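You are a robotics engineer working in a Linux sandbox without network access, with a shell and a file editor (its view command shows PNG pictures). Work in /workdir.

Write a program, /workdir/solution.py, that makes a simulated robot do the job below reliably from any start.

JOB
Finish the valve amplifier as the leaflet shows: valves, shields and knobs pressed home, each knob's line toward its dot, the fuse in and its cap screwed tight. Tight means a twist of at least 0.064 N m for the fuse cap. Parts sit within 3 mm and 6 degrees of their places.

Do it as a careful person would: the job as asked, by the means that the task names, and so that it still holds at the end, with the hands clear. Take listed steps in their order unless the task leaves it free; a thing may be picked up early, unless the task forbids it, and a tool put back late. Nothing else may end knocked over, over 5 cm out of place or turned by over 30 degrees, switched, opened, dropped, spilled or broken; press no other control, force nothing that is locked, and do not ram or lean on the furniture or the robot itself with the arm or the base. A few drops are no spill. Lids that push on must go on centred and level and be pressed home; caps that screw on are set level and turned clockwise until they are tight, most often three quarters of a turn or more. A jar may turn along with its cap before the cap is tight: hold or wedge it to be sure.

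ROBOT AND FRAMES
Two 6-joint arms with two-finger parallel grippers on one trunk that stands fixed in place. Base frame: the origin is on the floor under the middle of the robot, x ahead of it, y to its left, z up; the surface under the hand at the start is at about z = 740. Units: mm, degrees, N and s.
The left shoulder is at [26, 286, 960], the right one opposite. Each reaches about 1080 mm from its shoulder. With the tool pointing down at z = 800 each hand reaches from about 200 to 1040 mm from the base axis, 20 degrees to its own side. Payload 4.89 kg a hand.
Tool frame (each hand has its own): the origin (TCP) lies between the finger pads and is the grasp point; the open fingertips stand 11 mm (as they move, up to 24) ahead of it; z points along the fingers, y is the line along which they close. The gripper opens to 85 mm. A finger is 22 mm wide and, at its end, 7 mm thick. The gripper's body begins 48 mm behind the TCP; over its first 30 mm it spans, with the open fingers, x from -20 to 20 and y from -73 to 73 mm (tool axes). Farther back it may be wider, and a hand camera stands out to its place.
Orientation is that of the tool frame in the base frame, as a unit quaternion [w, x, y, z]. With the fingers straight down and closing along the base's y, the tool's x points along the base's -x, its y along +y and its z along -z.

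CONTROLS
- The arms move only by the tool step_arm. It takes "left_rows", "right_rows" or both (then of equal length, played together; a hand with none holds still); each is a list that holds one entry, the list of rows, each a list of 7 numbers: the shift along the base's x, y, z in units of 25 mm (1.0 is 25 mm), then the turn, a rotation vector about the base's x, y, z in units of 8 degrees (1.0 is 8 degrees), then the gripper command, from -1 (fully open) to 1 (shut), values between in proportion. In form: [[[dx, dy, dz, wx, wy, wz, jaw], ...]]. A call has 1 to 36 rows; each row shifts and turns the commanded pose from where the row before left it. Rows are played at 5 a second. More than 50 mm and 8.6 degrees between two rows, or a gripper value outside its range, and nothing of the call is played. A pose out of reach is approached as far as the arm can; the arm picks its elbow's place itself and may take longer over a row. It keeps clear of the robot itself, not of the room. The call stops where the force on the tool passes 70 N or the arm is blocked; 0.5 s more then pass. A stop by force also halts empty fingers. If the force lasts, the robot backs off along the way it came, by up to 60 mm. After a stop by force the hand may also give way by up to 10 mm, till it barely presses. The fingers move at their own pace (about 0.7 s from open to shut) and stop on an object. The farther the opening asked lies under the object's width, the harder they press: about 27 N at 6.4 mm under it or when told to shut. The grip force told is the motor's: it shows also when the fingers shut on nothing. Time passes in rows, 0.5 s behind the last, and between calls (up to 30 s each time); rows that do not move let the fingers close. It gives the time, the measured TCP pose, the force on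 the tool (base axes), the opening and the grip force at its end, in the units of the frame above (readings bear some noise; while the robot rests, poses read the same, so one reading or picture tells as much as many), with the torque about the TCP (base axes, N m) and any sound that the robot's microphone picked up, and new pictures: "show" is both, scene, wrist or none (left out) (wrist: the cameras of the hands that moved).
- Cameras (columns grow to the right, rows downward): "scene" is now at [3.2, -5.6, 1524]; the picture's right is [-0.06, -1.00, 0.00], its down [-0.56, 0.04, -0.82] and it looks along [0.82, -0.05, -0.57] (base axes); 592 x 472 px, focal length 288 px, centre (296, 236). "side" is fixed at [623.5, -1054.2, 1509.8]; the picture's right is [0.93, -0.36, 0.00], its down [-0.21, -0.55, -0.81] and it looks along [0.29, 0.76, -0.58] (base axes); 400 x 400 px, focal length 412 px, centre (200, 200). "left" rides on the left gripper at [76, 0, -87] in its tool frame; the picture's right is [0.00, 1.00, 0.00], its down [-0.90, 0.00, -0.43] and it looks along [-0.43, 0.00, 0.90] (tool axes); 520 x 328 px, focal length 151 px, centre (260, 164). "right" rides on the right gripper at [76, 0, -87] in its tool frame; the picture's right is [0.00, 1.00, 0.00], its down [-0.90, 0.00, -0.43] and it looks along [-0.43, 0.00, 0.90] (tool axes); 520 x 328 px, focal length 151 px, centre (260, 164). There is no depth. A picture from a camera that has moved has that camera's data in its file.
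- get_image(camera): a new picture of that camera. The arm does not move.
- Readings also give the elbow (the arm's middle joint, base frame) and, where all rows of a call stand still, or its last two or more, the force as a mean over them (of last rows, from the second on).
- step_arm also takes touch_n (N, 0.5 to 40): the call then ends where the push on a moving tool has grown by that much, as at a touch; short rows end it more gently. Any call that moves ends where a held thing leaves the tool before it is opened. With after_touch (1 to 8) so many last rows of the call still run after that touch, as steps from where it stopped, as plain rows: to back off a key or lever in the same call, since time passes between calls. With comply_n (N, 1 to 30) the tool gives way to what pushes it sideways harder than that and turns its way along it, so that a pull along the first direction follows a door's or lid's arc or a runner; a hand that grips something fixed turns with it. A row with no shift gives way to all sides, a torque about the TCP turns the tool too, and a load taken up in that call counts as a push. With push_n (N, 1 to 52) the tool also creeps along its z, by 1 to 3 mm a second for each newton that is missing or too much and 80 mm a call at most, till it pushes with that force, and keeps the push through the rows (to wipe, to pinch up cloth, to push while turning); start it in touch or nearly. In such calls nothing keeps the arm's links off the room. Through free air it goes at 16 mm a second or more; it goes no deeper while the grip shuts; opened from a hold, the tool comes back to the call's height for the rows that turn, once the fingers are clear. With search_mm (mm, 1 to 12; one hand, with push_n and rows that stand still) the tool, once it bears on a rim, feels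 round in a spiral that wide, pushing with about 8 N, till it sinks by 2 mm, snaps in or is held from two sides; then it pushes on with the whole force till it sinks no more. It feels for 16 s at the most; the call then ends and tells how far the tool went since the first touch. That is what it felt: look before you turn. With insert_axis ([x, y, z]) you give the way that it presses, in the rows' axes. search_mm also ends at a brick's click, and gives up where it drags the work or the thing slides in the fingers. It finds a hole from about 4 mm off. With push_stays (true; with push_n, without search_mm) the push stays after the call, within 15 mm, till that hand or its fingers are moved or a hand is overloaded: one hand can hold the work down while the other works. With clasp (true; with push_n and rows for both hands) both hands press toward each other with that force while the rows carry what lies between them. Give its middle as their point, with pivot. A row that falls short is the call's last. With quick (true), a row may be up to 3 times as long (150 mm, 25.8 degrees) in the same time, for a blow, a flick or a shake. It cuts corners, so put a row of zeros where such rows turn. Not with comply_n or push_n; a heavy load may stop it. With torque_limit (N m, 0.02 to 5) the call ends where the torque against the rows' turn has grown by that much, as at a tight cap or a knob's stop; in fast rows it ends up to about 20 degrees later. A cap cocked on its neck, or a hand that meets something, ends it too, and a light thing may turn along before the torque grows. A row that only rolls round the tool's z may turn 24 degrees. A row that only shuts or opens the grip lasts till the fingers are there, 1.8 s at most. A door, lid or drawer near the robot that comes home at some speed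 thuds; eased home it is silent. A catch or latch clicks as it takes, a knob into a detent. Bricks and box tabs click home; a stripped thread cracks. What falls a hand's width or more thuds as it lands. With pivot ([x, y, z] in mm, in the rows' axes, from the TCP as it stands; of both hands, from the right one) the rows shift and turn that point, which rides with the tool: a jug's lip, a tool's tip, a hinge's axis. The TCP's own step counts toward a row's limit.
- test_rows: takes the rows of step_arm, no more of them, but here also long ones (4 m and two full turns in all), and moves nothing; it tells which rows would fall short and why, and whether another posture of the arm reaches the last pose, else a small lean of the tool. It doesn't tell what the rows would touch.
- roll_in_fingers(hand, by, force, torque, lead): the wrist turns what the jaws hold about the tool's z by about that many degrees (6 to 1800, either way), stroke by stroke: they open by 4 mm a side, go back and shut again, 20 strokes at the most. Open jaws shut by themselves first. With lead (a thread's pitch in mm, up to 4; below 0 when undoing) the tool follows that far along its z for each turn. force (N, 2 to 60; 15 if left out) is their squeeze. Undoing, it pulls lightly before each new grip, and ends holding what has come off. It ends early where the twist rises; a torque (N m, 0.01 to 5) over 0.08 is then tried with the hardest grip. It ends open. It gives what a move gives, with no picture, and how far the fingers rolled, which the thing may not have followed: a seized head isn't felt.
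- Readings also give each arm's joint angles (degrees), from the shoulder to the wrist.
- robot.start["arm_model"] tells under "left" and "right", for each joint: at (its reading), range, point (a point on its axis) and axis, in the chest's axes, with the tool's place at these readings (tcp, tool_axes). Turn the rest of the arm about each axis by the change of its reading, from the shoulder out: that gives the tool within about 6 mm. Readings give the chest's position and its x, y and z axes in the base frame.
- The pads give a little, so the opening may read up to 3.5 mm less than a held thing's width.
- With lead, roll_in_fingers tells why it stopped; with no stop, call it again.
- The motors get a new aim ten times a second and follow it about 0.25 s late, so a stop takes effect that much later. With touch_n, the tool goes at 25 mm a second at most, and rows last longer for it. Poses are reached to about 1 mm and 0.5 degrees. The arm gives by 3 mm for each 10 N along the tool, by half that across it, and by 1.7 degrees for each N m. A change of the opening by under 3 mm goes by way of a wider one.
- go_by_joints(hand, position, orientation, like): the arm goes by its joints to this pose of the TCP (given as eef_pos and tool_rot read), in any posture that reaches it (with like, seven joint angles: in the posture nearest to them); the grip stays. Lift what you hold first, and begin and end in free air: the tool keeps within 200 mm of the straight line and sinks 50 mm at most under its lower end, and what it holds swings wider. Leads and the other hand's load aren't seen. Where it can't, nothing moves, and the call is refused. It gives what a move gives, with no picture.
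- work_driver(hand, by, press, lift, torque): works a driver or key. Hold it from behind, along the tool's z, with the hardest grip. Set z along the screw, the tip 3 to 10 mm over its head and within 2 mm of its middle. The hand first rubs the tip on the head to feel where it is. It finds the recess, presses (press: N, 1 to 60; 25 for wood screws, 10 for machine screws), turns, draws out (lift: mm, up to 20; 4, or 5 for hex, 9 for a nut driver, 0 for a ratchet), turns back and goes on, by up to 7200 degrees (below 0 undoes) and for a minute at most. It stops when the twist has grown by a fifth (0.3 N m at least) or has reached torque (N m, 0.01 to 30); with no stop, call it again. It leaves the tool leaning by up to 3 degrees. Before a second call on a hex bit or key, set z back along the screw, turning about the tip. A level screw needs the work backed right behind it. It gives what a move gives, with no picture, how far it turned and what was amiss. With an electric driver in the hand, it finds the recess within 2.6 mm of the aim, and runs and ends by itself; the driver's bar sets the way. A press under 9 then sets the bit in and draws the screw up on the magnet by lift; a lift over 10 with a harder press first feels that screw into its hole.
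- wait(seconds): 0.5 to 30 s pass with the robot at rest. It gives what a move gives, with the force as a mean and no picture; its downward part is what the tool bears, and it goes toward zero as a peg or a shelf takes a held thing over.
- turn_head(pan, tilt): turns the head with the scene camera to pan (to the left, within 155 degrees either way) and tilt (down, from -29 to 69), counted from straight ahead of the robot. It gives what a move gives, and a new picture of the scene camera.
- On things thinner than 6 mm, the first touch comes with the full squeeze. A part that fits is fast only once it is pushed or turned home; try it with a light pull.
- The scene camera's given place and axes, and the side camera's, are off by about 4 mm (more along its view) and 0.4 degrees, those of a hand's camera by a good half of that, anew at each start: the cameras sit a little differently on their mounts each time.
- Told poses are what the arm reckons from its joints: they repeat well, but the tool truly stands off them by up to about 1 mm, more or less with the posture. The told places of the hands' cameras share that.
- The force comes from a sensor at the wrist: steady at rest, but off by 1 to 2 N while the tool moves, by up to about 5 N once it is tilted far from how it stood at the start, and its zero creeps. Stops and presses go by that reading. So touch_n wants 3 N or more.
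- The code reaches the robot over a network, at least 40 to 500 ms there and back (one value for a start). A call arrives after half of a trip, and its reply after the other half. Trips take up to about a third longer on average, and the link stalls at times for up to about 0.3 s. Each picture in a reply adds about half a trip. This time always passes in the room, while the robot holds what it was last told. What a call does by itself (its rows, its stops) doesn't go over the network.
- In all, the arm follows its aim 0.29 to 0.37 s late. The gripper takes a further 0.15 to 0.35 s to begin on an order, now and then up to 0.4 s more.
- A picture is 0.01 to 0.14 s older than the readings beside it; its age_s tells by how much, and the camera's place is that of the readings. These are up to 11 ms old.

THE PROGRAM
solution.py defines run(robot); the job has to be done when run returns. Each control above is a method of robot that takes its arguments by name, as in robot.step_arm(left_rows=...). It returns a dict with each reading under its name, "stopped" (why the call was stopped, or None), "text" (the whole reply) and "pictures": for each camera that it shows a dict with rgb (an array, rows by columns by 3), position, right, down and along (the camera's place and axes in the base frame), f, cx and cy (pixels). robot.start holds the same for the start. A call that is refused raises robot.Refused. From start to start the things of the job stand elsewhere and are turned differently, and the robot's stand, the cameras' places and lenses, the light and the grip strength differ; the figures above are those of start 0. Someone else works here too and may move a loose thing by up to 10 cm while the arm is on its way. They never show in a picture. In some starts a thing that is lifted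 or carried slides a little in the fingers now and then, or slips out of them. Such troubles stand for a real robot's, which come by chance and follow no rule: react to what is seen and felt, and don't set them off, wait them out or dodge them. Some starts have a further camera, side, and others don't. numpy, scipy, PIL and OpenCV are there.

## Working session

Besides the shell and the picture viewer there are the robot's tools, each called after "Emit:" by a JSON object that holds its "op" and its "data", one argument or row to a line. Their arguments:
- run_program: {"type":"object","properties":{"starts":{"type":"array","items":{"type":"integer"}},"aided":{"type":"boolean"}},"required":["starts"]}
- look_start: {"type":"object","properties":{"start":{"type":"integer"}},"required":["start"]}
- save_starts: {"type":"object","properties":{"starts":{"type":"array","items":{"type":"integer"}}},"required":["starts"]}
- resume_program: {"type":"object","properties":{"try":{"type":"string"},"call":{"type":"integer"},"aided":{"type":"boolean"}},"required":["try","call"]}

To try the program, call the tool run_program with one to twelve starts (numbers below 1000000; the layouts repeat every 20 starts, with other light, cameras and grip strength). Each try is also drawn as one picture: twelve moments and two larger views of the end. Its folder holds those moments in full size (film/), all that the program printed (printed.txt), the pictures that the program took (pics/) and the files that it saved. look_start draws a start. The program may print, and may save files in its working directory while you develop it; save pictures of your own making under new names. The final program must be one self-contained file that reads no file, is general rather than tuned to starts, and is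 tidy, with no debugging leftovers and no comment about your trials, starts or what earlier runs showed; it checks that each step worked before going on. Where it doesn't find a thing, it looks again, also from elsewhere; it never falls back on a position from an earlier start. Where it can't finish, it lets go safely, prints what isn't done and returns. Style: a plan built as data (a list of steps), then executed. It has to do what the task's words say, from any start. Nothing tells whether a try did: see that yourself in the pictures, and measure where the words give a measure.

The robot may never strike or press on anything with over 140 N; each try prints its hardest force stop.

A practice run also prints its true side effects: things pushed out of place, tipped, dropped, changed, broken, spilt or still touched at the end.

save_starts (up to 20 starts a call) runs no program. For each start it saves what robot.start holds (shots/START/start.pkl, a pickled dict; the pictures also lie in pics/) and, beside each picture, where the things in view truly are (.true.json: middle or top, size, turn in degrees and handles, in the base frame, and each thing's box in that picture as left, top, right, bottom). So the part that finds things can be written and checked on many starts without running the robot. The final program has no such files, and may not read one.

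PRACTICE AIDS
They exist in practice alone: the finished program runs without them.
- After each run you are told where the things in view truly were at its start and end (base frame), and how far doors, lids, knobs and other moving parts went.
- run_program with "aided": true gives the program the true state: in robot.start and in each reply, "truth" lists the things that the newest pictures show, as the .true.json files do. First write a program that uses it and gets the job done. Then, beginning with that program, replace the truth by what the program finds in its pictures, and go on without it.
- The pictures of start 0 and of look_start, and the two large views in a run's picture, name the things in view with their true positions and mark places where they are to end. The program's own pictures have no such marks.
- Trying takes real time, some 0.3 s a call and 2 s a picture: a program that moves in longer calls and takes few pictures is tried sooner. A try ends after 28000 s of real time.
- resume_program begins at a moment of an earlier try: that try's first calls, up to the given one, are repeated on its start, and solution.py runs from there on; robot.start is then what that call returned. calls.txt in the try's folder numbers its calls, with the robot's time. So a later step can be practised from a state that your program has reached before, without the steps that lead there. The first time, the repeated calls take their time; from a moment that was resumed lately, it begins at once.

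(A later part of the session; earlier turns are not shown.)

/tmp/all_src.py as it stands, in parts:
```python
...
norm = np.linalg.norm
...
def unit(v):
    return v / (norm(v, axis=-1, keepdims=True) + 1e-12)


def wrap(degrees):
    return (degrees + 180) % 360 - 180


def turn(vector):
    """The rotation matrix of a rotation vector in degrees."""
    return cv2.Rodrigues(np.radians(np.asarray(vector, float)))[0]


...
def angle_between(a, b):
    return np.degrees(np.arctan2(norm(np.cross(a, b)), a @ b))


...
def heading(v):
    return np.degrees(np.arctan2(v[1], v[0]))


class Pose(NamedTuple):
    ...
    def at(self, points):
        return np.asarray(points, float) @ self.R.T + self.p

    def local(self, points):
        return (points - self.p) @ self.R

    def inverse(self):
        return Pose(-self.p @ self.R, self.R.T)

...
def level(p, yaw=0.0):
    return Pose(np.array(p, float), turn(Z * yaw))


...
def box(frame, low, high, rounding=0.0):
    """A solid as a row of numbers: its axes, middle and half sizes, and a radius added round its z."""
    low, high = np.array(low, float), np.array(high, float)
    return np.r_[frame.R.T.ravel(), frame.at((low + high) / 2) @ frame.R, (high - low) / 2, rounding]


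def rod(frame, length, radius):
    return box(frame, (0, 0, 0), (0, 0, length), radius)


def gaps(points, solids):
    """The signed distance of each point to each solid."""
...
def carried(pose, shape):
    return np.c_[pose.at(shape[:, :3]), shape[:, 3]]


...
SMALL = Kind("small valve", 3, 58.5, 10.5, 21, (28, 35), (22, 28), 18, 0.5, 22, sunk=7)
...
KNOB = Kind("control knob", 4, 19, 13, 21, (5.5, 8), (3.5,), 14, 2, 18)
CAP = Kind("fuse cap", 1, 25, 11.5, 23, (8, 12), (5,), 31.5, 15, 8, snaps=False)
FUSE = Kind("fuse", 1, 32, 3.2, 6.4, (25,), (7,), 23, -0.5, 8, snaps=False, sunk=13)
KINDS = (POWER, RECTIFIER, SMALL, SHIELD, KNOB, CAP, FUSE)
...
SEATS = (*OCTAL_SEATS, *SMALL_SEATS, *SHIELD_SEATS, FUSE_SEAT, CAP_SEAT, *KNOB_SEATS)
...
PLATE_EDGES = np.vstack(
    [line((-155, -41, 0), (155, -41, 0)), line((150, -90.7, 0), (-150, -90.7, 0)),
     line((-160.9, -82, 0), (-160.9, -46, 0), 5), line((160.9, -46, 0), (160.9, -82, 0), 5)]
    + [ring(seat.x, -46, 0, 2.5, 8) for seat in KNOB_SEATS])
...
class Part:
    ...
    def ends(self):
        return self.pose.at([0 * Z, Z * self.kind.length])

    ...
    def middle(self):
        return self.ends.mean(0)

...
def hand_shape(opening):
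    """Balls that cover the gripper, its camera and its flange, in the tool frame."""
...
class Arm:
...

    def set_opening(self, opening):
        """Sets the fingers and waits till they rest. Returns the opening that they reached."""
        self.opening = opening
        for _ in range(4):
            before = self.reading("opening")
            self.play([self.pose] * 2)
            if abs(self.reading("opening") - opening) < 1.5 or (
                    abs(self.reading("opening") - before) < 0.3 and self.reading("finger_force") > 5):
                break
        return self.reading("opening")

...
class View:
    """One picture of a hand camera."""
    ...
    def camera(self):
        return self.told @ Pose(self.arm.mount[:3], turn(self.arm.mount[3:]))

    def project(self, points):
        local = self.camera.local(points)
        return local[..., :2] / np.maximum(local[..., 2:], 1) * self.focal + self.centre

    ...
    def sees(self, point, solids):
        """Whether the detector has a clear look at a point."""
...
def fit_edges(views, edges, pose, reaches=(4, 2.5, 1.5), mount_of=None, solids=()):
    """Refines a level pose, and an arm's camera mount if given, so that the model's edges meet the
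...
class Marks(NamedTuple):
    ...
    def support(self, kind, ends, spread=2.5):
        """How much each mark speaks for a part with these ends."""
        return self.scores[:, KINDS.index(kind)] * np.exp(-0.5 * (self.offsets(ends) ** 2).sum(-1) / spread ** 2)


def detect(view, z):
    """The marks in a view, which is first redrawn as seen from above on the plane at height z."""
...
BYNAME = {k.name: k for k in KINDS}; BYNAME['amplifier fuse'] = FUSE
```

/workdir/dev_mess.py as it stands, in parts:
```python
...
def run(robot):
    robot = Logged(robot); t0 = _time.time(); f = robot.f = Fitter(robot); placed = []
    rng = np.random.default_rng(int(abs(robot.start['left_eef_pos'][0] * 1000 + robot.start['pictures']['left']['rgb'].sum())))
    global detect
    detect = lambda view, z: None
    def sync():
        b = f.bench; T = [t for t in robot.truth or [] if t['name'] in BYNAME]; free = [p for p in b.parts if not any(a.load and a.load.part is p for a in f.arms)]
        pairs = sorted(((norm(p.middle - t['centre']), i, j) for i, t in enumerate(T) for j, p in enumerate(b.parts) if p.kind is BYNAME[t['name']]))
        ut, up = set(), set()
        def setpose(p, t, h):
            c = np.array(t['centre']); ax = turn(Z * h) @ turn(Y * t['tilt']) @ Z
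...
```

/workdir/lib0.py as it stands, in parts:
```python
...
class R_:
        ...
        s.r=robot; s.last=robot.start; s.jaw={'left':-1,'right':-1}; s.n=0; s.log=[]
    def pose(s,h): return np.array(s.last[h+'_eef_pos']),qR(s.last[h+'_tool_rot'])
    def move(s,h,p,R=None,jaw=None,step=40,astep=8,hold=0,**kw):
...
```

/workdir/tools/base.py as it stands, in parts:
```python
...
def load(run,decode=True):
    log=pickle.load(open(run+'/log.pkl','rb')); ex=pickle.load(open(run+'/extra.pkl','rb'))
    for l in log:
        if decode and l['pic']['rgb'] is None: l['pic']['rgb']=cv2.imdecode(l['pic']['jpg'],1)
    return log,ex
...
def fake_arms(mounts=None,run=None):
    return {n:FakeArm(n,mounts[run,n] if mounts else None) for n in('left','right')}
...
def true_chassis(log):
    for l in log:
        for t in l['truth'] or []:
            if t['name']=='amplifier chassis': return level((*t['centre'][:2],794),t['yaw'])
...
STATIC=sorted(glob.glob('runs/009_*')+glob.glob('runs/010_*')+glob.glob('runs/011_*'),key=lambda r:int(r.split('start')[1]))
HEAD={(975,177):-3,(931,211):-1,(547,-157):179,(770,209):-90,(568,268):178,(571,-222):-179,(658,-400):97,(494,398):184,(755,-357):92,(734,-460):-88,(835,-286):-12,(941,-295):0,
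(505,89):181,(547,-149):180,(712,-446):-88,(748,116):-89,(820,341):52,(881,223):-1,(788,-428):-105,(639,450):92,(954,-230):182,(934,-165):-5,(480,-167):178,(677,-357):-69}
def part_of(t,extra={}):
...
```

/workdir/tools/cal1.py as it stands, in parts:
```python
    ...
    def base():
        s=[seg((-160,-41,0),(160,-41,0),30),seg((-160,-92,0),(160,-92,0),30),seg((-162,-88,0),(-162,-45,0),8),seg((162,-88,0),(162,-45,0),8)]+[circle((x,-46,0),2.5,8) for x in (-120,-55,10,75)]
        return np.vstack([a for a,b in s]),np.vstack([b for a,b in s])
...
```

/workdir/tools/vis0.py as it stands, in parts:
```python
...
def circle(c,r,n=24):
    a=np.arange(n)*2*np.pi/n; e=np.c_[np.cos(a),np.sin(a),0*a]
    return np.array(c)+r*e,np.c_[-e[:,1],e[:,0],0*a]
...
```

```bash
cd /workdir && tail -n 8 tools/train.py; cat tools/pack.py; ls -la data | head -30; du -sh runs; cat > /tmp/t.py <<'E'
exec(open('/workdir/tools/base.py').read())
log,ex=load('runs/015_start62',False)
print(len(log),ex.keys(),len(ex['placed']))
l=log[150]; print(l['tag'],l['call'],l['cam'],list(l['pic']))
for t in l['truth']: print(t)
print(l['state']['parts'][:2])
E
python3 /tmp/t.py
```

```text
        if rank==0 and (it%250==0 or it==20):
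            a=np.sum(acc,0); acc=[]; print(it,'rel %.3f'%(a[0]/a[1]),'%.0fs'%(time.time()-t0),flush=True); pickle.dump(P,open(out,'wb'))
    if rank==0: pickle.dump(P,open(out,'wb'))
if __name__=='__main__':
    D=load(); n=sum(int(np.prod(s))+s[2] for s in SHAPES.values()); print(len(D),n,flush=True)
    shared=mp.RawArray('f',4*n); bar=mp.Barrier(2); a=sys.argv
    args=(shared,bar,a[1],int(a[2]),a[3] if len(a)>3 and a[3]!='-' else None,float(a[4]) if len(a)>4 else .012,D)
    p=mp.Process(target=work,args=(1,*args)); p.start(); work(0,*args); p.join()
"""python3 tools/pack.py NET.pkl [step] -> src/99_weights.py"""
import sys,pickle,lzma,base64,numpy as np
sys.path.insert(0,'/workdir/tools'); from train import SHAPES
P=pickle.load(open(sys.argv[1],'rb')); q=float(sys.argv[2]) if len(sys.argv)>2 else .2; out=b''
for n in SHAPES:
    w=P[n]; s=np.maximum(np.sqrt((w**2).mean((0,1)))*q*(.3 if n in('a1','out') else 1),abs(w).max((0,1))/126).astype(np.float16)
    out+=s.tobytes()+P[n+'_b'].astype(np.float16).tobytes()+np.round(w/s.astype(np.float32)).astype(np.int8).tobytes()
t=base64.b85encode(lzma.compress(out,filters=[dict(id=lzma.FILTER_LZMA2,preset=9|lzma.PRESET_EXTREME,lc=0,lp=0,pb=0,nice_len=8)])).decode()
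open('/workdir/src/99_weights.py','w').write('# The detector\'s weights: for each layer its scales, biases and whole-number kernel, compressed.\nWEIGHTS = """\n'+'\n'.join(t[i:i+118] for i in range(0,len(t),118))+'\n"""\n')
print(len(t))
total 106840
drwxr-xr-x  2 agent agent    4096 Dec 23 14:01 .
drwxr-xr-x 15 agent agent    4096 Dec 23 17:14 ..
-rw-r--r--  1 agent agent 6204210 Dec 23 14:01 009_start23.pkl
-rw-r--r--  1 agent agent 6338910 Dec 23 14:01 009_start24.pkl
-rw-r--r--  1 agent agent 5344230 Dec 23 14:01 009_start26.pkl
-rw-r--r--  1 agent agent 4865884 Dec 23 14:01 010_start20.pkl
-rw-r--r--  1 agent agent 5655215 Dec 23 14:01 010_start21.pkl
-rw-r--r--  1 agent agent 5179918 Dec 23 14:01 010_start22.pkl
-rw-r--r--  1 agent agent 5175628 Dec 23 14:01 010_start25.pkl
-rw-r--r--  1 agent agent 6073393 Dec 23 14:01 010_start27.pkl
-rw-r--r--  1 agent agent 5211531 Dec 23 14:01 010_start28.pkl
-rw-r--r--  1 agent agent 5768079 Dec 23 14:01 010_start29.pkl
-rw-r--r--  1 agent agent 5758478 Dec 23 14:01 010_start31.pkl
-rw-r--r--  1 agent agent 5892439 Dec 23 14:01 010_start33.pkl
-rw-r--r--  1 agent agent 5513605 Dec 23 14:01 010_start36.pkl
-rw-r--r--  1 agent agent 5221523 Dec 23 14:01 010_start38.pkl
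-rw-r--r--  1 agent agent 4918339 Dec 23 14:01 010_start39.pkl
-rw-r--r--  1 agent agent 5001728 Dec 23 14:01 011_start30.pkl
-rw-r--r--  1 agent agent 5329270 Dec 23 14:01 011_start32.pkl
-rw-r--r--  1 agent agent 5553146 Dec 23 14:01 011_start34.pkl
-rw-r--r--  1 agent agent 4493061 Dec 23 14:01 011_start35.pkl
-rw-r--r--  1 agent agent 5861821 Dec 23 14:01 011_start37.pkl
4.9G	runs
365 dict_keys(['placed', 'calls', 'state']) 28
shot 257 right ['position', 'right', 'down', 'along', 'f', 'cx', 'cy', 'age_s', 'rgb', 'jpg']
{'name': 'amplifier fuse', 'centre': [820.0, -297.0, 752.0], 'size': [6.0, 6.0, 32.0], 'yaw': -162.0, 'tilt': 90, 'foot_top_z': [748.0, 757.0]}
{'name': 'power valve', 'centre': [643.0, 506.0, 761.0], 'size': [32.0, 32.0, 100.0], 'yaw': -113.0, 'tilt': 98, 'foot_top_z': [735.0, 787.0]}
{'name': 'power valve', 'centre': [918.0, 504.0, 760.0], 'size': [32.0, 32.0, 100.0], 'yaw': -44.0, 'tilt': 84, 'foot_top_z': [734.0, 786.0]}
{'name': 'rectifier valve', 'centre': [606.0, 109.0, 780.0], 'size': [32.0, 32.0, 80.0], 'yaw': -109.0, 'tilt': 0, 'foot_top_z': [740.0, 820.0]}
{'name': 'small valve', 'centre': [735.0, 375.0, 788.0], 'size': [21.0, 21.0, 58.0], 'yaw': -90.0, 'tilt': 0, 'foot_top_z': [759.0, 817.0]}
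{'name': 'valve shield', 'centre': [667.0, -127.0, 763.0], 'size': [29.0, 29.0, 64.0], 'yaw': -108.0, 'tilt': 90, 'foot_top_z': [745.0, 781.0]}
{'name': 'valve shield', 'centre': [541.0, -66.0, 755.0], 'size': [29.0, 29.0, 64.0], 'yaw': 59.0, 'tilt': 90, 'foot_top_z': [734.0, 775.0]}
{'name': 'valve shield', 'centre': [760.0, -118.0, 781.0], 'size': [29.0, 29.0, 64.0], 'yaw': -35.0, 'tilt': 0, 'foot_top_z': [749.0, 812.0]}
{'name': 'fuse cap', 'centre': [771.0, -452.0, 752.0], 'size': [23.0, 23.0, 25.0], 'yaw': 57.0, 'tilt': 90, 'foot_top_z': [735.0, 768.0]}
{'name': 'control knob', 'centre': [909.0, -202.0, 758.0], 'size': [26.0, 26.0, 19.0], 'yaw': 49.0, 'tilt': 0, 'foot_top_z': [749.0, 768.0]}
{'name': 'control knob', 'centre': [771.0, -376.0, 752.0], 'size': [26.0, 26.0, 19.0], 'yaw': 59.0, 'tilt': 99, 'foot_top_z': [732.0, 771.0]}
{'name': 'control knob', 'centre': [916.0, -311.0, 758.0], 'size': [26.0, 26.0, 19.0], 'yaw': 147.0, 'tilt': 0, 'foot_top_z': [749.0, 768.0]}
{'name': 'control knob', 'centre': [463.0, -133.0, 752.0], 'size': [26.0, 26.0, 19.0], 'yaw': 33.0, 'tilt': 98, 'foot_top_z': [735.0, 769.0]}
{'name': 'amplifier chassis', 'centre': [760.0, 80.0, 800.0], 'size': [330.0, 190.0, 102.0], 'yaw': -90.0, 'tilt': 0, 'foot_top_z': [749.0, 851.0]}
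{'name': 'amplifier project board', 'centre': [790.0, 80.0, 744.0], 'size': [800.0, 330.0, 9.0], 'yaw': -90.0, 'tilt': 0, 'foot_top_z': [740.0, 749.0]}
[(0, (array([688.57732817, 486.653572  , 767.95865505]), array([[ 0.12810951, -0.39073113, -0.91154656],
       [-0.05437926, -0.92050485,  0.38692856],
       [-0.99026807,  0.        , -0.1391731 ]])), None, None, 1.0), (0, (array([952.54264796, 539.76995908, 754.77357684]), array([[-0.07261157,  0.7193398 , -0.69085296],
       [-0.07519148, -0.69465837, -0.71539918],
       [-0.9945219 ,  0.        ,  0.10452846]])), None, None, 1.0)]
```

```bash
cd /workdir && cat > /tmp/t.py <<'E'
exec(open('/workdir/tools/base.py').read())
import collections
for r in ('runs/009_start23','runs/012_start40','runs/013_start41','runs/014_start60'):
    log,ex=load(r,False)
    print(r,len(log),list(ex),list(log[0]),collections.Counter(l['tag'] for l in log))
    print([t for l in log for t in l['truth'] if 'leaflet' in t['name']][:1], ex.get('bench',{}).get('leaflet',[0])[0], ex.get('state',{}).get('bench',{}).get('leaflet',[0])[0])
print({t['name'] for l in log for t in l['truth']})
E
python3 /tmp/t.py; grep -h -A3 "pick_up" runs/013_start41/notes.txt | head -30 | cut -c1-200
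```

```text
runs/009_start23 64 ['left', 'right', 'bench'] ['tag', 'cam', 'call', 'pic', 'truth', 'read'] Counter({'close': 32, 'scan': 18, 'cal': 10, 'over': 4})
[{'name': 'amplifier leaflet', 'centre': [1017.0, -74.0, 873.0], 'size': [420.0, 193.0, 265.0], 'yaw': -91.0, 'tilt': 0, 'foot_top_z': [740.0, 1005.0]}] [919.95807971 -75.56932292 740.00408967] 0
runs/012_start40 174 ['calls', 'state'] ['tag', 'cam', 'call', 'pic', 'truth', 'read', 'state'] Counter({'inspect': 40, 'scan': 36, 'confirm': 30, 'pick_up': 15, 'insert': 15, 'let_go': 15, 'calibrate': 10, 'point_at_dot': 8, 'find_bench': 4, 'screw_tight': 1})
[{'name': 'amplifier leaflet', 'centre': [1063.0, -70.0, 873.0], 'size': [420.0, 193.0, 265.0], 'yaw': -90.0, 'tilt': 0, 'foot_top_z': [740.0, 1005.0]}] 0 [968.60805313 -69.88824456 739.99930722]
runs/013_start41 125 ['calls', 'state'] ['tag', 'cam', 'call', 'pic', 'truth', 'read', 'state'] Counter({'scan': 90, 'inspect': 14, 'calibrate': 10, 'find_bench': 4, 'pick_up': 2, 'let_go': 2, 'confirm': 2, 'insert': 1})
[{'name': 'amplifier leaflet', 'centre': [963.0, 80.0, 873.0], 'size': [420.0, 193.0, 265.0], 'yaw': -90.0, 'tilt': 0, 'foot_top_z': [740.0, 1005.0]}] 0 [866.80031164  80.12929025 742.49169273]
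runs/014_start60 97 ['placed', 'calls', 'state'] ['tag', 'cam', 'call', 'pic', 'truth', 'read', 'state'] Counter({'scan': 36, 'shot': 35, 'calibrate': 10, 'pick': 5, 'letgo': 5, 'find_bench': 4, 'held': 2})
[{'name': 'amplifier leaflet', 'centre': [1063.0, -70.0, 873.0], 'size': [420.0, 193.0, 265.0], 'yaw': -90.0, 'tilt': 0, 'foot_top_z': [740.0, 1005.0]}] 0 [967.45898015 -21.01343468 742.64876534]
{'valve rack', 'amplifier project board', 'amplifier chassis', 'power valve', 'rectifier valve', 'control knob', 'amplifier fuse', 'small valve', 'fuse cap', 'valve shield', 'amplifier leaflet'}
35 131 pick_up left power valve [514.  324.3 788.5] tilt 0.0 pitch 0.0 cost 3.4 left power valve
36 134 close_on err [-0.   0.4 -1.5] tilt 0/0 open 44
40 144 close_on -> True 29.6
41 145 pick_up -> True 29.6
42 150 refit_chassis -> share 0.9 [661.   80.1 792.6] -89.8
45 159     step_arm ['the left tool went since the first touch: [0.1, -1.4, -8.9]', 'heard: snap', 'stopped in row 5 (left hand): it sank and bears again, or is held from two sides; the commanded pose
45 159 press -> True foot [-62.5  56.9  -1.7]
--
54 185 pick_up left power valve [494.8 398.1 760.5] tilt 101.4 pitch 75.0 cost 15.8 [390.7 119.8 754.7]
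55 192 close_on err [ 0.9  0.3 -0.6] tilt 101/98 open 44
59 202 close_on -> True 29.2
60 204 pick_up -> True 29.2
62 215     step_arm ["stopped in row 12 (left hand): the force on the tool changed by as much as was asked; the commanded pose now lies on the row's line, as far along as t"]
64 219 let_go ->
66 228 inspect -> power valve False trust 0.2 err [ 2.7  0.8 -1. ] tilt 91/91
```

```bash
cd /workdir && cat > /tmp/t.py <<'E'
exec(open('/workdir/tools/base.py').read())
for r in sorted(glob.glob('runs/009*')+glob.glob('runs/01*'),key=lambda r:int(r.split('start')[1])%20):
    log,ex=load(r,False)
    L=[t for l in log for t in l['truth'] or [] if 'leaflet' in t['name']]; M=[t for l in log for t in l['truth'] or [] if 'board' in t['name']]
    ch=true_chassis(log); m=level(M[0]['centre'],M[0]['yaw'])
    fit=ex['bench']['leaflet'][0] if 'bench' in ex else ex['state']['bench']['leaflet'][0]
    print(r[5:],int(r.split('start')[1])%20,m.local(np.array(L[0]['centre']))[:2].round(),wrap(L[0]['yaw']-M[0]['yaw']),'moved',np.subtract(L[-1]['centre'],L[0]['centre'])[:2],'fit err',(m.local(fit)-m.local(np.array(L[0]['centre'])))[:2].round(),'ch',m.local(ch.p)[:2].round())
E
python3 /tmp/t.py
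```

```text
010_start20 0 [  0. 273.] 0.0 moved [0. 0.] fit err [  1. -96.] ch [ -0. -30.]
014_start60 0 [  0. 273.] 0.0 moved [0. 0.] fit err [-49. -96.] ch [ -0. -30.]
012_start40 0 [  0. 273.] 0.0 moved [0. 0.] fit err [ -0. -94.] ch [ -0. -30.]
014_start61 1 [  0. 273.] 0.0 moved [0. 0.] fit err [  0. -95.] ch [ -0. -30.]
013_start41 1 [  0. 273.] 0.0 moved [0. 0.] fit err [ -0. -96.] ch [ -0. -30.]
010_start21 1 [  0. 273.] 0.0 moved [0. 0.] fit err [  8. -92.] ch [ -0. -30.]
015_start62 2 [ 36. 279.] 0.0 moved [0. 0.] fit err [  1. -95.] ch [ -0. -30.]
010_start22 2 [ 36. 279.] 0.0 moved [0. 0.] fit err [ -1. -95.] ch [ -0. -30.]
009_start23 3 [  4. 277.] -1.0 moved [0. 0.] fit err [  2. -97.] ch [ -0. -30.]
015_start63 3 [  4. 277.] -1.0 moved [0. 0.] fit err [ -2. -96.] ch [ -0. -30.]
013_start43 3 [  4. 277.] -1.0 moved [0. 0.] fit err [ -1. -95.] ch [ -0. -30.]
009_start24 4 [ -8. 274.] 0.0 moved [0. 0.] fit err [ 10. -94.] ch [ -0. -30.]
015_start64 4 [ -8. 274.] 0.0 moved [0. 0.] fit err [ -1. -95.] ch [ -0. -30.]
013_start44 4 [ -8. 274.] 0.0 moved [0. 0.] fit err [ -3. -95.] ch [ -0. -30.]
010_start25 5 [  0. 273.] 0.0 moved [0. 0.] fit err [  8. -95.] ch [ -0. -30.]
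015_start65 5 [  0. 273.] 0.0 moved [0. 0.] fit err [  0. -96.] ch [ -0. -30.]
009_start26 6 [ 17. 276.] 0.0 moved [0. 0.] fit err [ -1. -96.] ch [  0. -30.]
013_start46 6 [ 17. 276.] 0.0 moved [0. 0.] fit err [ -7. -97.] ch [  0. -30.]
015_start66 6 [ 17. 276.] 0.0 moved [ 9. 10.] fit err [  2. -97.] ch [  0. -30.]
010_start27 7 [ 10. 281.] 1.0 moved [0. 0.] fit err [  1. -94.] ch [ -0. -30.]
015_start67 7 [ 10. 281.] 1.0 moved [0. 0.] fit err [  5. -97.] ch [ -0. -30.]
010_start28 8 [ 21. 278.] 0.0 moved [0. 0.] fit err [  1. -96.] ch [ -0. -30.]
015_start68 8 [ 21. 278.] 0.0 moved [0. 0.] fit err [  1. -94.] ch [ -0. -30.]
013_start69 9 [-15. 278.] 0.0 moved [0. 0.] fit err [  0. -95.] ch [ -0. -30.]
012_start49 9 [-15. 278.] 0.0 moved [0. 0.] fit err [  3. -94.] ch [ -0. -30.]
010_start29 9 [-15. 278.] 0.0 moved [0. 0.] fit err [ 26. -94.] ch [ -0. -30.]
011_start30 10 [  0. 273.] 0.0 moved [0. 0.] fit err [ 14. -97.] ch [ -0. -30.]
015_start70 10 [  0. 273.] 0.0 moved [0. 0.] fit err [  9. -97.] ch [ -0. -30.]
015_start71 11 [ -4. 277.] -1.0 moved [0. 0.] fit err [ -1. -95.] ch [ -0. -30.]
013_start51 11 [ -4. 277.] -1.0 moved [0. 0.] fit err [ -2. -94.] ch [ -0. -30.]
010_start31 11 [ -4. 277.] -1.0 moved [0. 0.] fit err [ 10. -95.] ch [ -0. -30.]
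011_start32 12 [  0. 273.] 0.0 moved [0. 0.] fit err [  1. -95.] ch [ -0. -30.]
013_start52 12 [  0. 273.] 0.0 moved [0. 0.] fit err [  1. -96.] ch [ -0. -30.]
013_start53 13 [ 20. 281.] -1.0 moved [0. 0.] fit err [ -0. -97.] ch [ -0. -30.]
010_start33 13 [ 20. 281.] -1.0 moved [0. 0.] fit err [ -2. -94.] ch [ -0. -30.]
011_start34 14 [-16. 281.] 0.0 moved [0. 0.] fit err [ 31. -95.] ch [ -0. -30.]
011_start35 15 [  0. 273.] 0.0 moved [0. 0.] fit err [  2. -96.] ch [ -0. -30.]
015_start75 15 [  0. 273.] 0.0 moved [0. 0.] fit err [  1. -95.] ch [ -0. -30.]
010_start36 16 [ 18. 281.] 1.0 moved [0. 0.] fit err [  3. -96.] ch [ -0. -30.]
013_start56 16 [ 18. 281.] 1.0 moved [0. 0.] fit err [  2. -95.] ch [ -0. -30.]
011_start37 17 [  0. 273.] 0.0 moved [0. 0.] fit err [  8. -95.] ch [ -0. -30.]
013_start57 17 [  0. 273.] 0.0 moved [0. 0.] fit err [ -0. -95.] ch [ -0. -30.]
010_start38 18 [  0. 273.] 0.0 moved [0. 0.] fit err [  8. -96.] ch [ -0. -30.]
015_start78 18 [  0. 273.] 0.0 moved [0. 0.] fit err [ -8. -95.] ch [ -0. -30.]
013_start58 18 [  0. 273.] 0.0 moved [0. 0.] fit err [  3. -96.] ch [ -0. -30.]
013_start59 19 [  0. 273.] 0.0 moved [0. 0.] fit err [ 13. -97.] ch [ -0. -30.]
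015_start79 19 [  0. 273.] 0.0 moved [0. 0.] fit err [  2. -94.] ch [ -0. -30.]
010_start39 19 [  0. 273.] 0.0 moved [0. 0.] fit err [  8. -95.] ch [ -0. -30.]
```

```bash
cd /workdir && cat > tools/mkdata.py <<'E'
"""python3 tools/mkdata.py [votes] [RUN...] -> data/NAME.pkl (jpeg, camera, keypoints), eps/NAME.pkl (episodes)"""
exec(open('/workdir/tools/base.py').read())
cv2.setNumThreads(0)
UNSURE=[(941,-295),(480,-167)]
class Ep:
    def __init__(s,t,call): s.t=t; s.k=BYNAME[t['name']]; s.c=np.array(t['centre']); s.tilt=t['tilt']; s.first=s.last=call; s.h=0.; s.known=not 3<s.tilt<177; s.how='up'; s.held=False; s.sd=0; s.votes=None; s.prior=None
    def same(s,t): return BYNAME[t['name']] is s.k and abs(s.c-t['centre']).max()<1.5 and abs(s.tilt-t['tilt'])<2.5 and (not 3<s.tilt<177 or abs(wrap(s.t['yaw']-t['yaw']))<3.5)
    def part(s,h=None):
        c=s.c.copy(); k=s.k; tilt=s.tilt if 3<s.tilt<177 else 0 if s.tilt<90 else 180
        if tilt in(0,180):
            for z in (740,749,753,759):
                if abs(c[2]-k.length/2-z)<1.1: c[2]=z+k.length/2
        R=turn(Z*(s.h if h is None else h))@turn(Y*tilt); return Part(k,Pose(c-R[:,2]*k.length/2,R))
    def likelihood(s):
        "over headings 0..359, from yaw, tilt and the bounding box's height"
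        phi=np.radians(np.arange(0,360,.1))[:,None]; t=np.radians(s.tilt+np.linspace(-.6,.6,7))[None]; sz=s.t['size']
        half=s.k.length/2*abs(np.cos(t))+s.k.radius*np.sin(t)*(abs(np.cos(phi))+abs(np.sin(phi)))
        w=np.exp(-.5*((half-np.diff(s.t['foot_top_z'])[0]/2)/.8)**2)+1e-4
        h=s.t['yaw']-np.degrees(np.arctan2(np.sin(phi)+0*t,np.cos(phi)*np.cos(t)))
        L=np.bincount((np.round(h).astype(int)%360).ravel(),w.ravel(),360)
        from scipy.ndimage import gaussian_filter1d
        L=gaussian_filter1d(L,.8,mode='wrap'); return L/L.sum()+1e-7
A=np.arange(360.)
def bump(h,sd): return np.exp(-.5*(wrap(A-h)/sd)**2)/sd
def settle(e,prior,sym=False):
    p=e.likelihood()*prior; p/=p.sum(); m=p.argmax(); d=wrap(A-m)
    if sym: d=wrap(2*d)/2
    near=abs(d)<25; e.h=m+(p*d)[near].sum()/p[near].sum(); e.sd=np.sqrt((p*(d-(e.h-m))**2)[near].sum()/p[near].sum())
    e.known=p[near].sum()>.95 and np.radians(e.sd)*e.k.length/2*np.sin(np.radians(e.tilt))<2.2
def tool_of(l,n):
    w,x,y,z=l['read'][n+'_tool_rot']; return Pose(np.array(l['read'][n+'_eef_pos']),Rotation.from_quat([x,y,z,w]).as_matrix())
def episodes(log,ex):
    eps=[]
    for l in log:
        l['eps']=[]
        for t in l['truth'] or []:
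            if t['name'] in BYNAME:
                e=next((e for e in eps[::-1] if e.same(t)),None)
                if not e:
                    e=Ep(t,l['call']); eps.append(e); e.l=l
                e.last=l['call']; l['eps'].append(e)
    placed=[(c,KINDS[k],Pose(*g)) for c,k,g in ex.get('placed',[])]
    for l in log:
        if l['tag']=='let_go' and l.get('state'):
            tool=tool_of(l,l['cam']); k,g,*_=min(l['state']['parts'],key=lambda p:norm((Pose(*p[1]).at(Z*KINDS[p[0]].length/2)-tool.p)[:2])); placed.append((l['call']-1,KINDS[k],Pose(*g)))
    for i,e in enumerate(eps):
        st=e.l.get('state'); sym=e.k is FUSE
        for k,g,seat,held,tr in (st['parts'] if st else []):
            if held and KINDS[k] is e.k and held[0]+'_tool_rot' in e.l['read']:
                pose=tool_of(e.l,held[0])@Pose(*held[1]).inverse()
                if norm(pose.at(Z*e.k.length/2)-e.c)<12: e.held=True; e.how='held'; e.h=heading(pose.axis); e.known=abs(angle_between(pose.axis,Z)-e.tilt)<8 and (not 3<e.tilt<177 or e.tilt>25 or e.k.length<40)
        if e.held or not 3<e.tilt<177: continue
        e.prior=np.ones(360)/360; e.how='?'
        h=[(x,y,v) for (x,y),v in HEAD.items() if np.hypot(x-e.c[0],y-e.c[1])<4]
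        P=[(c,g) for c,k,g in placed if k is e.k and c<=e.first and e.first-c<8]
        prev=[o for o in eps[:i] if o.k is e.k and o.last<e.first and 3<o.tilt<177 and not o.held and o.prior is not None and abs(o.tilt-e.tilt)<20 and not any(o is q for q in e.l['eps'])]
        prev=min(prev,key=lambda o:norm(o.c-e.c)+.2*(e.first-o.last),default=None)
        if h:
            e.how='table'; e.prior=bump(h[0][2],3)+(h[0][:2] in UNSURE)*bump(h[0][2]+180,3)+1e-9
        elif P and abs(angle_between(P[-1][1].axis,Z)-e.tilt)<25 and (d:=norm((P[-1][1].at(Z*e.k.length/2)-e.c)[:2]))<80:
            e.how='placed'; e.prior=bump(heading(P[-1][1].axis),min(2+d*(2.5 if e.k is KNOB else 1),40))+1e-5
        elif prev and prev.how!='?' and (d:=norm(prev.c-e.c))<25:
            e.how='rolled'; e.prior=bump(prev.h,min(3+prev.sd+d*(2.5 if e.k is KNOB else 1),50))+1e-5
        settle(e,e.prior,sym)
    return eps
def setup(run):
    log,ex=load(run,False); ch=true_chassis(log); arms=fake_arms(); off={}
    L=[t for l in log for t in l['truth'] or [] if 'leaflet' in t['name']][0]; leaflet=level((*L['centre'][:2],740),L['yaw'])@level((0,-95,0))
    for n,arm in arms.items():
        vs=[view(l,arms) for l in log if l['tag'] in('cal','calibrate') and l['cam']==n][:5]
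        c,sh=fit_edges(vs,PLATE_EDGES,ch,(12,8,5,3,2,1.5),mount_of=arm); off[n]=(c.p-ch.p)*(.6,.6,1)
        if sh<.75: print('POOR CAL',run,n,sh)
    return log,ex,ch,leaflet,arms,off
def view(l,arms):
    a=arms[l['cam']]; a.reply=l['read']; p=l['pic']
    return View(p if p['rgb'] is not None else dict(p,rgb=cv2.imdecode(p['jpg'],1)),a)
def hidden(C,point,solids,hand):
    ray=C+np.linspace(.03,.97,int(norm(point-C)/4)+2)[:,None]*(point-C)
    if gaps(ray,solids).min()<0: return True
    d=unit(point-C); v=hand[:,:3]-C; t=v@d
    return bool(((norm(v-t[:,None]*d,axis=1)<hand[:,3]+2.5)&(t>25)&(t<norm(point-C)-8)).any())
def present(l,eps):
    "episodes at a picture, each with whether it is sure"
    c=l['call']; out=[]
    for k in KINDS:
        E=[e for e in eps if e.k is k]; sure=[e for e in E if e in l['eps']]
        for e in E:
            if e not in sure and len(sure)<k.count and not e.held and (e.first<=c<=e.last or k is FUSE and (e is E[0] and c<e.first and e.tilt<3 or e is E[-1] and c>e.last)): sure.append(e)
        n=k.count-len(sure); rest=[e for e in E if e not in sure and not e.held]
        before=[e for e in rest if e.last<c and not any(o.first>e.last and norm(o.c-e.c)<40 for o in sure)]
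        out+=[(e,True) for e in sure]+[(e,False) for e in sorted(before,key=lambda e:-e.last)[:n]+sorted([e for e in rest if e.first>c],key=lambda e:e.first)[:n]]
    return out
def record(l,eps,ch,leaflet,arms,off):
    v=view(l,arms); C=v.camera.p; n=l['cam']; off=off[n]
    hs=hand_shape(round(min(85,l['read'][n+'_opening']))); hand=carried(tool_of(l,n),hs[hs[:,0]<35])
    fixed=[box(ch,(-165,-95,-45),(165,95,-1)),box(ch,(-162,28,0),(-102,88,55)),box(ch,(102,28,0),(162,88,55)),box(leaflet@Pose(np.zeros(3),turn(-X*27)),(-210,-1,0),(210,6,295))]
    here=[(e,e.part(),sure) for e,sure in present(l,eps)]; kp=[]
    for e,p,sure in here:
        if norm((p.middle-C)[:2])>2.5*(C[2]-p.middle[2])+60: continue
        others=[rod(q.pose,q.kind.length,q.kind.radius-1) for _,q,s in here if q is not p and s]
        seat=next((s for s in SEATS if s.kind is p.kind and norm((ch.at((s.x,s.y,0))-p.middle)[:2])<5 and p.upright and not e.held),None)
        for end in (0,1):
            pt=p.ends[end]; probe=p.pose.at(Z*(p.kind.length if end else min(12,p.kind.length/2)*(p.tilt<45)))
            if p.tilt>135 and end: probe=p.pose.at(Z*(p.kind.length-min(12,p.kind.length/2)))
            if not (abs(v.project(pt)-v.centre)<v.centre+30).all() or v.camera.local(pt)[2]<20: continue
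            inside=bool((abs(v.project(pt)-v.centre)<v.centre-2).all())
            vis=int(sure and inside and not hidden(C,probe,fixed+others,hand) and not (seat and not end and p.kind in(SMALL,FUSE,CAP))) if e.known else -1
            if vis==0 and sure and e.known and others and gaps(p.middle,others).min()<-2 and p.kind in(SMALL,FUSE): continue
            for end_ in ((0,1) if p.kind is FUSE and 45<p.tilt<135 else (end if p.kind is not FUSE or p.tilt<90 else 1-end,)):
                kp.append((KINDS.index(p.kind)*2+end_,*(pt+off),vis,p.tilt if p.kind is not FUSE or p.tilt<135 else 0,*(p.middle+off),2 if e.held else 1 if seat else 0,eps.index(e)))
    rgb=v.rgb.astype(np.uint8)
    jpg=cv2.imencode('.jpg',rgb,[cv2.IMWRITE_JPEG_QUALITY,93,cv2.IMWRITE_JPEG_SAMPLING_FACTOR,cv2.IMWRITE_JPEG_SAMPLING_FACTOR_444])[1]
    return dict(jpg=jpg,C=C,R=v.camera.R,f=v.focal,c=v.centre,kp=np.array(kp,float).reshape(-1,11),tag=l['tag'],call=l['call'])
def vote(log,eps,arms,off):
    "the network's marks decide the heading where it isn't known"
    cache={}
    for e in eps:
        if e.held or not 3<e.tilt<177: continue
        Ls=[l for l in log if e in l['eps']]; Ls=sorted(Ls,key=lambda l:norm(np.array(l['pic']['position'])-e.c)); V=[]
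        for l in Ls[:25]:
            v=view(l,arms)
            if len(V)<8 and v.sees(e.c,np.zeros((0,16))): v.marks=detect(v,e.c[2]); V.append((v,off[l['cam']]))
        if not V: continue
        E=np.array([e.part(h).ends for h in A]); e.nv=len(V)
        e.votes=sum(v.marks.support(e.k,E+o).sum(1) for v,o in V)
        old=e.h,e.known
        if not e.known or e.how=='rolled': settle(e,(e.prior+1e-4)*np.exp(np.minimum(e.votes,12)*2.5),e.k is FUSE); e.known&=e.votes[int(e.h)%360]>1 or old[1]; e.how+='+v'
        else: settle(e,e.prior*np.exp(np.minimum(e.votes,12)*1.5)*(abs(wrap(A-e.h))<40)+1e-12,e.k is FUSE); e.known=True
if __name__=='__main__':
    a=sys.argv[1:]; votes='votes' in a; runs=[x for x in a if x!='votes']; os.makedirs('eps',exist_ok=True)
    for run in runs:
        log,ex,ch,leaflet,arms,off=setup(run); eps=episodes(log,ex)
        if votes: vote(log,eps,arms,off)
        d=[record(l,eps,ch,leaflet,arms,off) for l in log if l['truth']]
        pickle.dump(d,open('data/'+run[5:]+'.pkl','wb'))
        pickle.dump([dict(k=KINDS.index(e.k),c=e.c,tilt=e.tilt,h=e.h,sd=e.sd,known=e.known,how=e.how,first=e.first,last=e.last,votes=e.votes) for e in eps],open('eps/'+run[5:]+'.pkl','wb'))
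        K=np.vstack([r['kp'] for r in d]); import collections
        print(run[5:],len(d),'kp',(K[:,4]==1).sum(),(K[:,4]==0).sum(),(K[:,4]<0).sum(),dict(collections.Counter(e.how+'!'*(not e.known) for e in eps if e.how!='up')),flush=True)
E
time python3 tools/mkdata.py runs/015_start62 runs/013_start41 runs/009_start23
```

```text
015_start62 365 kp 3195 1356 355 {'placed': 19, 'held': 5, 'placed!': 3, '?': 1, '?!': 1, 'rolled!': 1, 'table': 1, 'rolled': 1}
013_start41 125 kp 1479 644 53 {'table': 1, 'held': 1, 'placed!': 1}
009_start23 64 kp 689 315 86 {'table': 2, 'table!': 1}
real	0m5.564s
user	0m5.510s
sys	0m0.176s
```

```bash
cd /workdir && rm data/*.pkl; R=$(ls -d runs/009_* runs/01[0-5]_*); (python3 tools/mkdata.py $(echo "$R" | awk 'NR%2') > /tmp/a.txt &  python3 tools/mkdata.py $(echo "$R" | awk 'NR%2==0') > /tmp/b.txt; wait); sort /tmp/a.txt /tmp/b.txt | grep -v "{}" | cut -c1-170; du -sh data
cat > tools/show_eps.py <<'E'
"""show_eps.py KIND[,KIND] FIRST [how filter] -> v/a.png : best picture of each lying episode, foot red, top green"""
import sys,glob,pickle,numpy as np,cv2
kinds=[int(x) for x in sys.argv[1].split(',')]; first=int(sys.argv[2]); flt=sys.argv[3] if len(sys.argv)>3 else 'True'
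ims=[]; S=96
for f in sorted(glob.glob('/workdir/eps/*.pkl')):
    E=pickle.load(open(f,'rb')); D=None
    for i,e in enumerate(E):
        if e['k'] not in kinds or not 3<e['tilt']<177 or not eval(flt,dict(e,f=f,np=np)): continue
        D=D or pickle.load(open(f.replace('eps/','data/'),'rb')); best=None
        for r in D:
            k=r['kp'][r['kp'][:,10]==i]
            if len(k)<2 or (k[:,4]==0).any(): continue
            k=k[[0,-1]]; q=(k[:,1:4]-r['C'])@r['R']; px=q[:,:2]/q[:,2:]*r['f']+r['c']
            if px[:,1].max()>200: continue
            d=k[0,6:9]-r['C']; ax=k[1,1:4]-k[0,1:4]; cos=abs(d@ax)/np.linalg.norm(d)/np.linalg.norm(ax)
            sc=np.linalg.norm(d)-(150*min(cos,.55) if e['k']==3 else 0)
            if best is None or sc<best[0]: best=(sc,r,px,q)
        if not best: continue
        _,r,px,q=best; img=cv2.imdecode(r['jpg'],1); L=[100,80,58,63,24,25,32][e['k']]; s=S/(1.7*L*r['f']/q[:,2].mean()); m=px.mean(0)
        im=cv2.warpAffine(img,np.array([[s,0,S/2-s*m[0]],[0,s,S/2-s*m[1]]]),(S,S),flags=cv2.INTER_CUBIC)
        for p,c in zip((px-m)*s+S/2,((255,0,0),(0,255,0))): cv2.circle(im,tuple(np.round(p).astype(int)),2,c,-1)
        cv2.putText(im,f.split('start')[1][:-4]+':'+str(i)+('' if e['known'] else '!'),(1,9),0,.33,(255,255,0)); ims.append(im)
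print(len(ims)); ims=ims[first:first+120]; cols=12; out=np.zeros((-(-len(ims)//cols)*S,cols*S,3),np.uint8)
for k,i in enumerate(ims): out[k//cols*S:k//cols*S+S,k%cols*S:k%cols*S+S]=i
cv2.imwrite('/workdir/v/a.png',out[...,::-1])
E
python3 tools/show_eps.py 3 0 "how!='held'"
```

```text
009_start23 64 kp 689 315 86 {'table': 2, 'table!': 1}
009_start24 67 kp 795 305 0 {'table': 4}
010_start21 61 kp 712 264 0 {'table': 1}
010_start29 61 kp 777 231 0 {'table': 1}
010_start31 63 kp 733 234 0 {'table': 2}
010_start33 61 kp 656 220 81 {'table!': 1}
010_start36 65 kp 738 286 0 {'table': 3}
010_start38 67 kp 671 254 87 {'table!': 1, 'table': 3}
010_start39 65 kp 717 303 0 {'table': 3}
011_start35 61 kp 662 237 53 {'table!': 1}
011_start37 62 kp 731 304 0 {'table': 1}
012_start40 174 kp 1674 1067 0 {'held': 15}
012_start49 502 kp 4437 1595 0 {'table': 1, 'held': 8}
013_start41 125 kp 1479 644 53 {'table': 1, 'held': 1, 'placed!': 1}
013_start43 156 kp 1613 701 119 {'table': 2, 'table!': 1, 'placed': 2, '?!': 2}
013_start44 238 kp 2293 1346 0 {'table': 4, 'held': 15}
013_start46 156 kp 1499 793 0 {'held': 15}
013_start51 245 kp 2035 1392 91 {'table': 2, 'held': 14, 'placed': 1, 'rolled!': 1, 'held!': 1, '?!': 1}
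013_start52 161 kp 1468 950 0 {'held': 15}
013_start53 179 kp 1679 912 144 {'table!': 1, 'held': 8, 'placed': 1}
013_start56 259 kp 2117 1522 54 {'table': 3, 'held': 14, 'placed': 1, 'held!': 1, '?!': 2}
013_start57 172 kp 1733 1004 0 {'table': 1, 'held': 10}
013_start58 170 kp 1553 682 174 {'table!': 1, 'table': 3, 'held': 1, 'placed!': 1}
013_start59 210 kp 1976 1291 0 {'table': 3, 'held': 8, 'placed': 1}
013_start69 185 kp 1833 1122 0 {'table': 1, 'held': 8, 'placed': 1}
014_start60 97 kp 990 460 0 {'placed': 4, 'held': 2}
014_start61 107 kp 1118 432 0 {'table': 1, 'held': 3, 'placed': 5}
015_start62 365 kp 3195 1356 355 {'placed': 19, 'held': 5, 'placed!': 3, '?': 1, '?!': 1, 'rolled!': 1, 'table': 1, 'rolled': 1}
015_start63 386 kp 2628 1354 1515 {'table': 2, 'table!': 2, 'held': 11, '?!': 10, 'placed': 13, 'placed!': 3, 'rolled!': 1}
015_start64 268 kp 2201 775 253 {'table': 4, 'placed': 12, 'held': 6, 'placed!': 2, '?!': 6}
015_start65 379 kp 3545 1373 296 {'placed': 17, 'held': 9, 'placed!': 2, '?': 1, 'rolled!': 1}
015_start66 354 kp 2996 1064 486 {'placed': 16, 'placed!': 3, 'held': 7, '?!': 2}
015_start67 379 kp 3437 1256 149 {'placed': 19, 'held': 8, 'placed!': 2, '?!': 2}
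015_start68 198 kp 1619 603 583 {'held': 2, 'placed': 7, 'placed!': 3, '?!': 10, '?': 1}
015_start70 327 kp 2256 915 942 {'held': 10, '?!': 13, 'placed': 15, 'rolled': 1, '?': 1, 'placed!': 3}
015_start71 256 kp 2174 900 359 {'table': 2, 'held': 6, 'placed': 9, 'placed!': 4, '?!': 4, '?': 1}
015_start75 331 kp 2717 1476 569 {'table!': 1, 'placed': 17, 'placed!': 3, 'held': 5, '?!': 1, '?': 1}
015_start78 311 kp 2624 1041 567 {'table!': 1, 'table': 3, 'placed': 14, 'held': 8, '?!': 2}
015_start79 247 kp 2095 963 393 {'table': 3, 'placed': 12, '?!': 3, 'held': 4, 'placed!': 1}
474M	data
96
```

View /workdir/v/a.png

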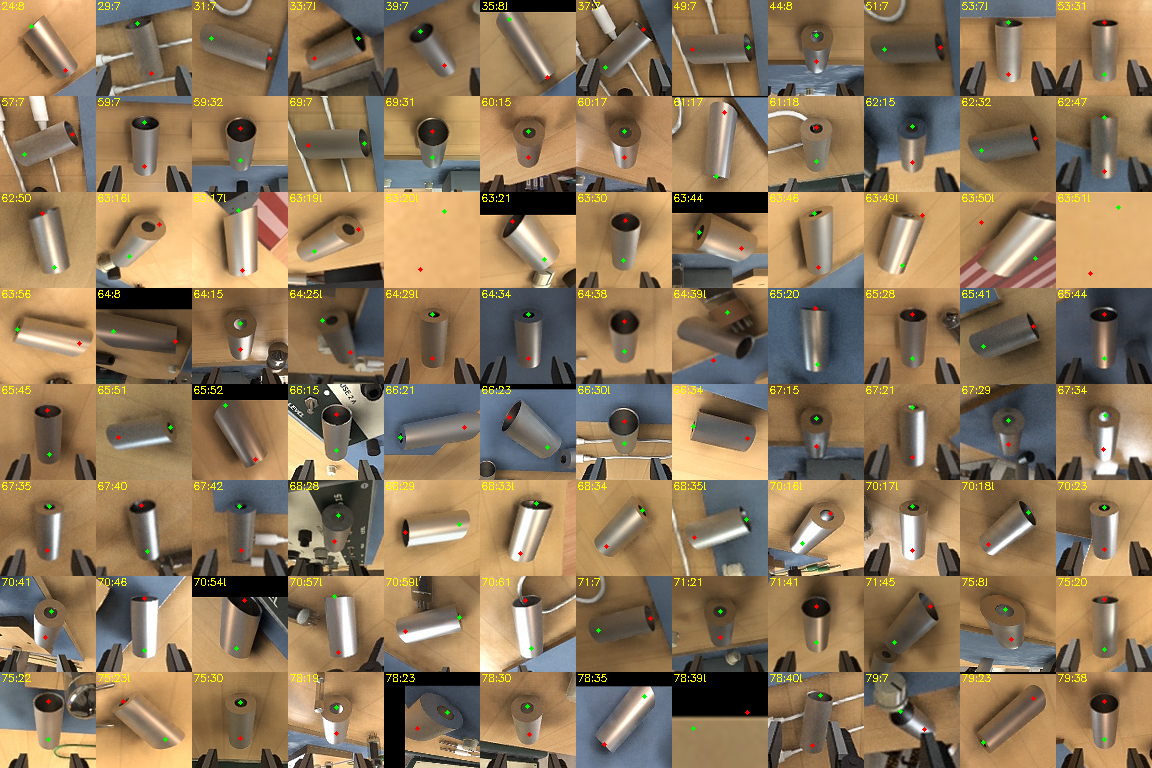

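```bash
cd /workdir && cat > /tmp/t.py <<'E'
import pickle,numpy as np
for f in ('013_start53','013_start59','013_start69','013_start51','013_start57','013_start44','014_start61','015_start71','015_start79'):
    E=pickle.load(open('eps/'+f+'.pkl','rb')); print(f)
    for i,e in enumerate(E):
        if e['k']==3 and (e['tilt']>3): print('  ',i,e['c'],e['tilt'],round(e['h']),e['how'],e['known'],e['first'],e['last'])
E
python3 /tmp/t.py; grep -n "shield" runs/013_start59/notes.txt | cut -c1-220 | tail -22
```

```text
013_start53
   7 [ 941. -295.  755.] 90 180 table False 2 171
   31 [490.  39. 755.] 90 0 placed True 180 247
013_start59
   7 [ 954. -230.  754.] 90 182 table True 2 198
   32 [ 520. -151.  754.] 90 0 placed True 207 213
   33 [485. -65. 772.] 180 0 up True 222 296
013_start69
   7 [ 755. -357.  754.] 90 92 table True 2 172
   31 [ 570. -118.  755.] 90 0 placed True 181 187
   32 [533. -21. 772.] 180 0 up True 196 260
013_start51
   7 [ 734. -460.  754.] 90 272 table True 2 175
013_start57
   7 [ 677. -357.  755.] 90 291 table True 2 170
013_start44
   8 [ 571. -222.  754.] 90 181 table True 2 246
014_start61
   17 [ 802. -364.  755.] 90 306 placed True 56 57
   18 [ 752. -409.  755.] 90 247 placed True 58 98
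015_start71
   7 [ 734. -460.  754.] 90 272 table True 2 454
   20 [374. -27. 779.] 90 151 held True 87 87
   21 [373. -30. 755.] 90 151 placed True 90 270
   37 [556. -57. 825.] 180 0 up True 279 352
   41 [ 410. -331.  755.] 90 134 placed True 361 454
   45 [ 358. -259.  754.] 90 299 placed True 421 454
015_start79
   7 [ 954. -230.  754.] 90 182 table True 2 394
   23 [416. 189. 755.] 90 353 placed True 142 394
   38 [ 506. -355.  755.] 90 76 placed True 369 394
7:32 98 ORACLE valve shield [ 954. -230.  754.] [('valve shield', array([6.2, 2.3]))]
9:32 98 inspect -> valve shield True trust 0.6 err [0. 0. 0.] tilt 90/90
16:42 125 survey -> 15 [('valve shield', [954.0, -230.0, 754.0], 90, 0.6), ('power valve', [639.0, 450.0, 764.0], 91, 0.6), ('control knob', [934.0, -165.0, 752.0], 98, 0.6)] [916.6  79.8 740. ]
93:157 444 inspect -> valve shield True trust 0.7 err [-0.7 -0.3 -1.9] tilt 0/0
94:160 457 inspect -> valve shield True trust 0.6 err [ 0.1 -0.5 -1.9] tilt 0/0
95:160 457 pick_up right valve shield [ 777.3 -259.3  779.1] tilt 0.0 pitch 0.0 cost 5.8 shield V1
105:177 508 inspect -> valve shield True trust 0.7 err [-0.4 -0.4 -1.9] tilt 0/0
106:177 508 pick_up right valve shield [ 615.6 -255.4  779.1] tilt 0.0 pitch 0.0 cost 5.3 shield V2
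117:197 570 ORACLE valve shield [ 954. -230.  754.] [('valve shield', array([4.6, 2.3]))]
119:197 570 inspect -> valve shield True trust 0.6 err [0. 0. 0.] tilt 90/90
120:197 570 pick_up right valve shield [ 954. -230.  754.] tilt 90.0 pitch 105.0 cost 13.1 [ 488.  -150.6  752.9]
127:212 615 inspect -> valve shield True trust 0.4 err [ 2.1 -0.6  8.2] tilt 86/90
128:212 615 pick_up right valve shield [ 522.1 -151.6  762.2] tilt 86.4 pitch 45.0 cost 9.0 [489.8 -60.6 738.4]
134:224 649 inspect -> valve shield False trust 0.4 err [ 4.8  4.4 -1.9] tilt 0/180
```

```bash
cd /workdir && sed -i 's/(755,-357):92/(755,-357):-88/; s/(954,-230):182/(954,-230):2/' tools/base.py dev_main.py && sed -i 's/^UNSURE=.*/UNSURE=[]/; s/-e.c)\[:2\]))<80:/-e.c)[:2]))<40:/' tools/mkdata.py
cat > tools/mkall.sh <<'E'
#!/bin/bash
cd /workdir; R=$(ls -d ${RUNS:-runs/009_* runs/01[0-5]_*}); python3 tools/mkdata.py $1 $(echo "$R" | awk 'NR%2') > /tmp/a.txt &  python3 tools/mkdata.py $1 $(echo "$R" | awk 'NR%2==0') > /tmp/b.txt; wait
E
chmod +x tools/mkall.sh; tools/mkall.sh; python3 tools/show_eps.py 4,5 0 "how!='held' and known"
```

```text
93
```

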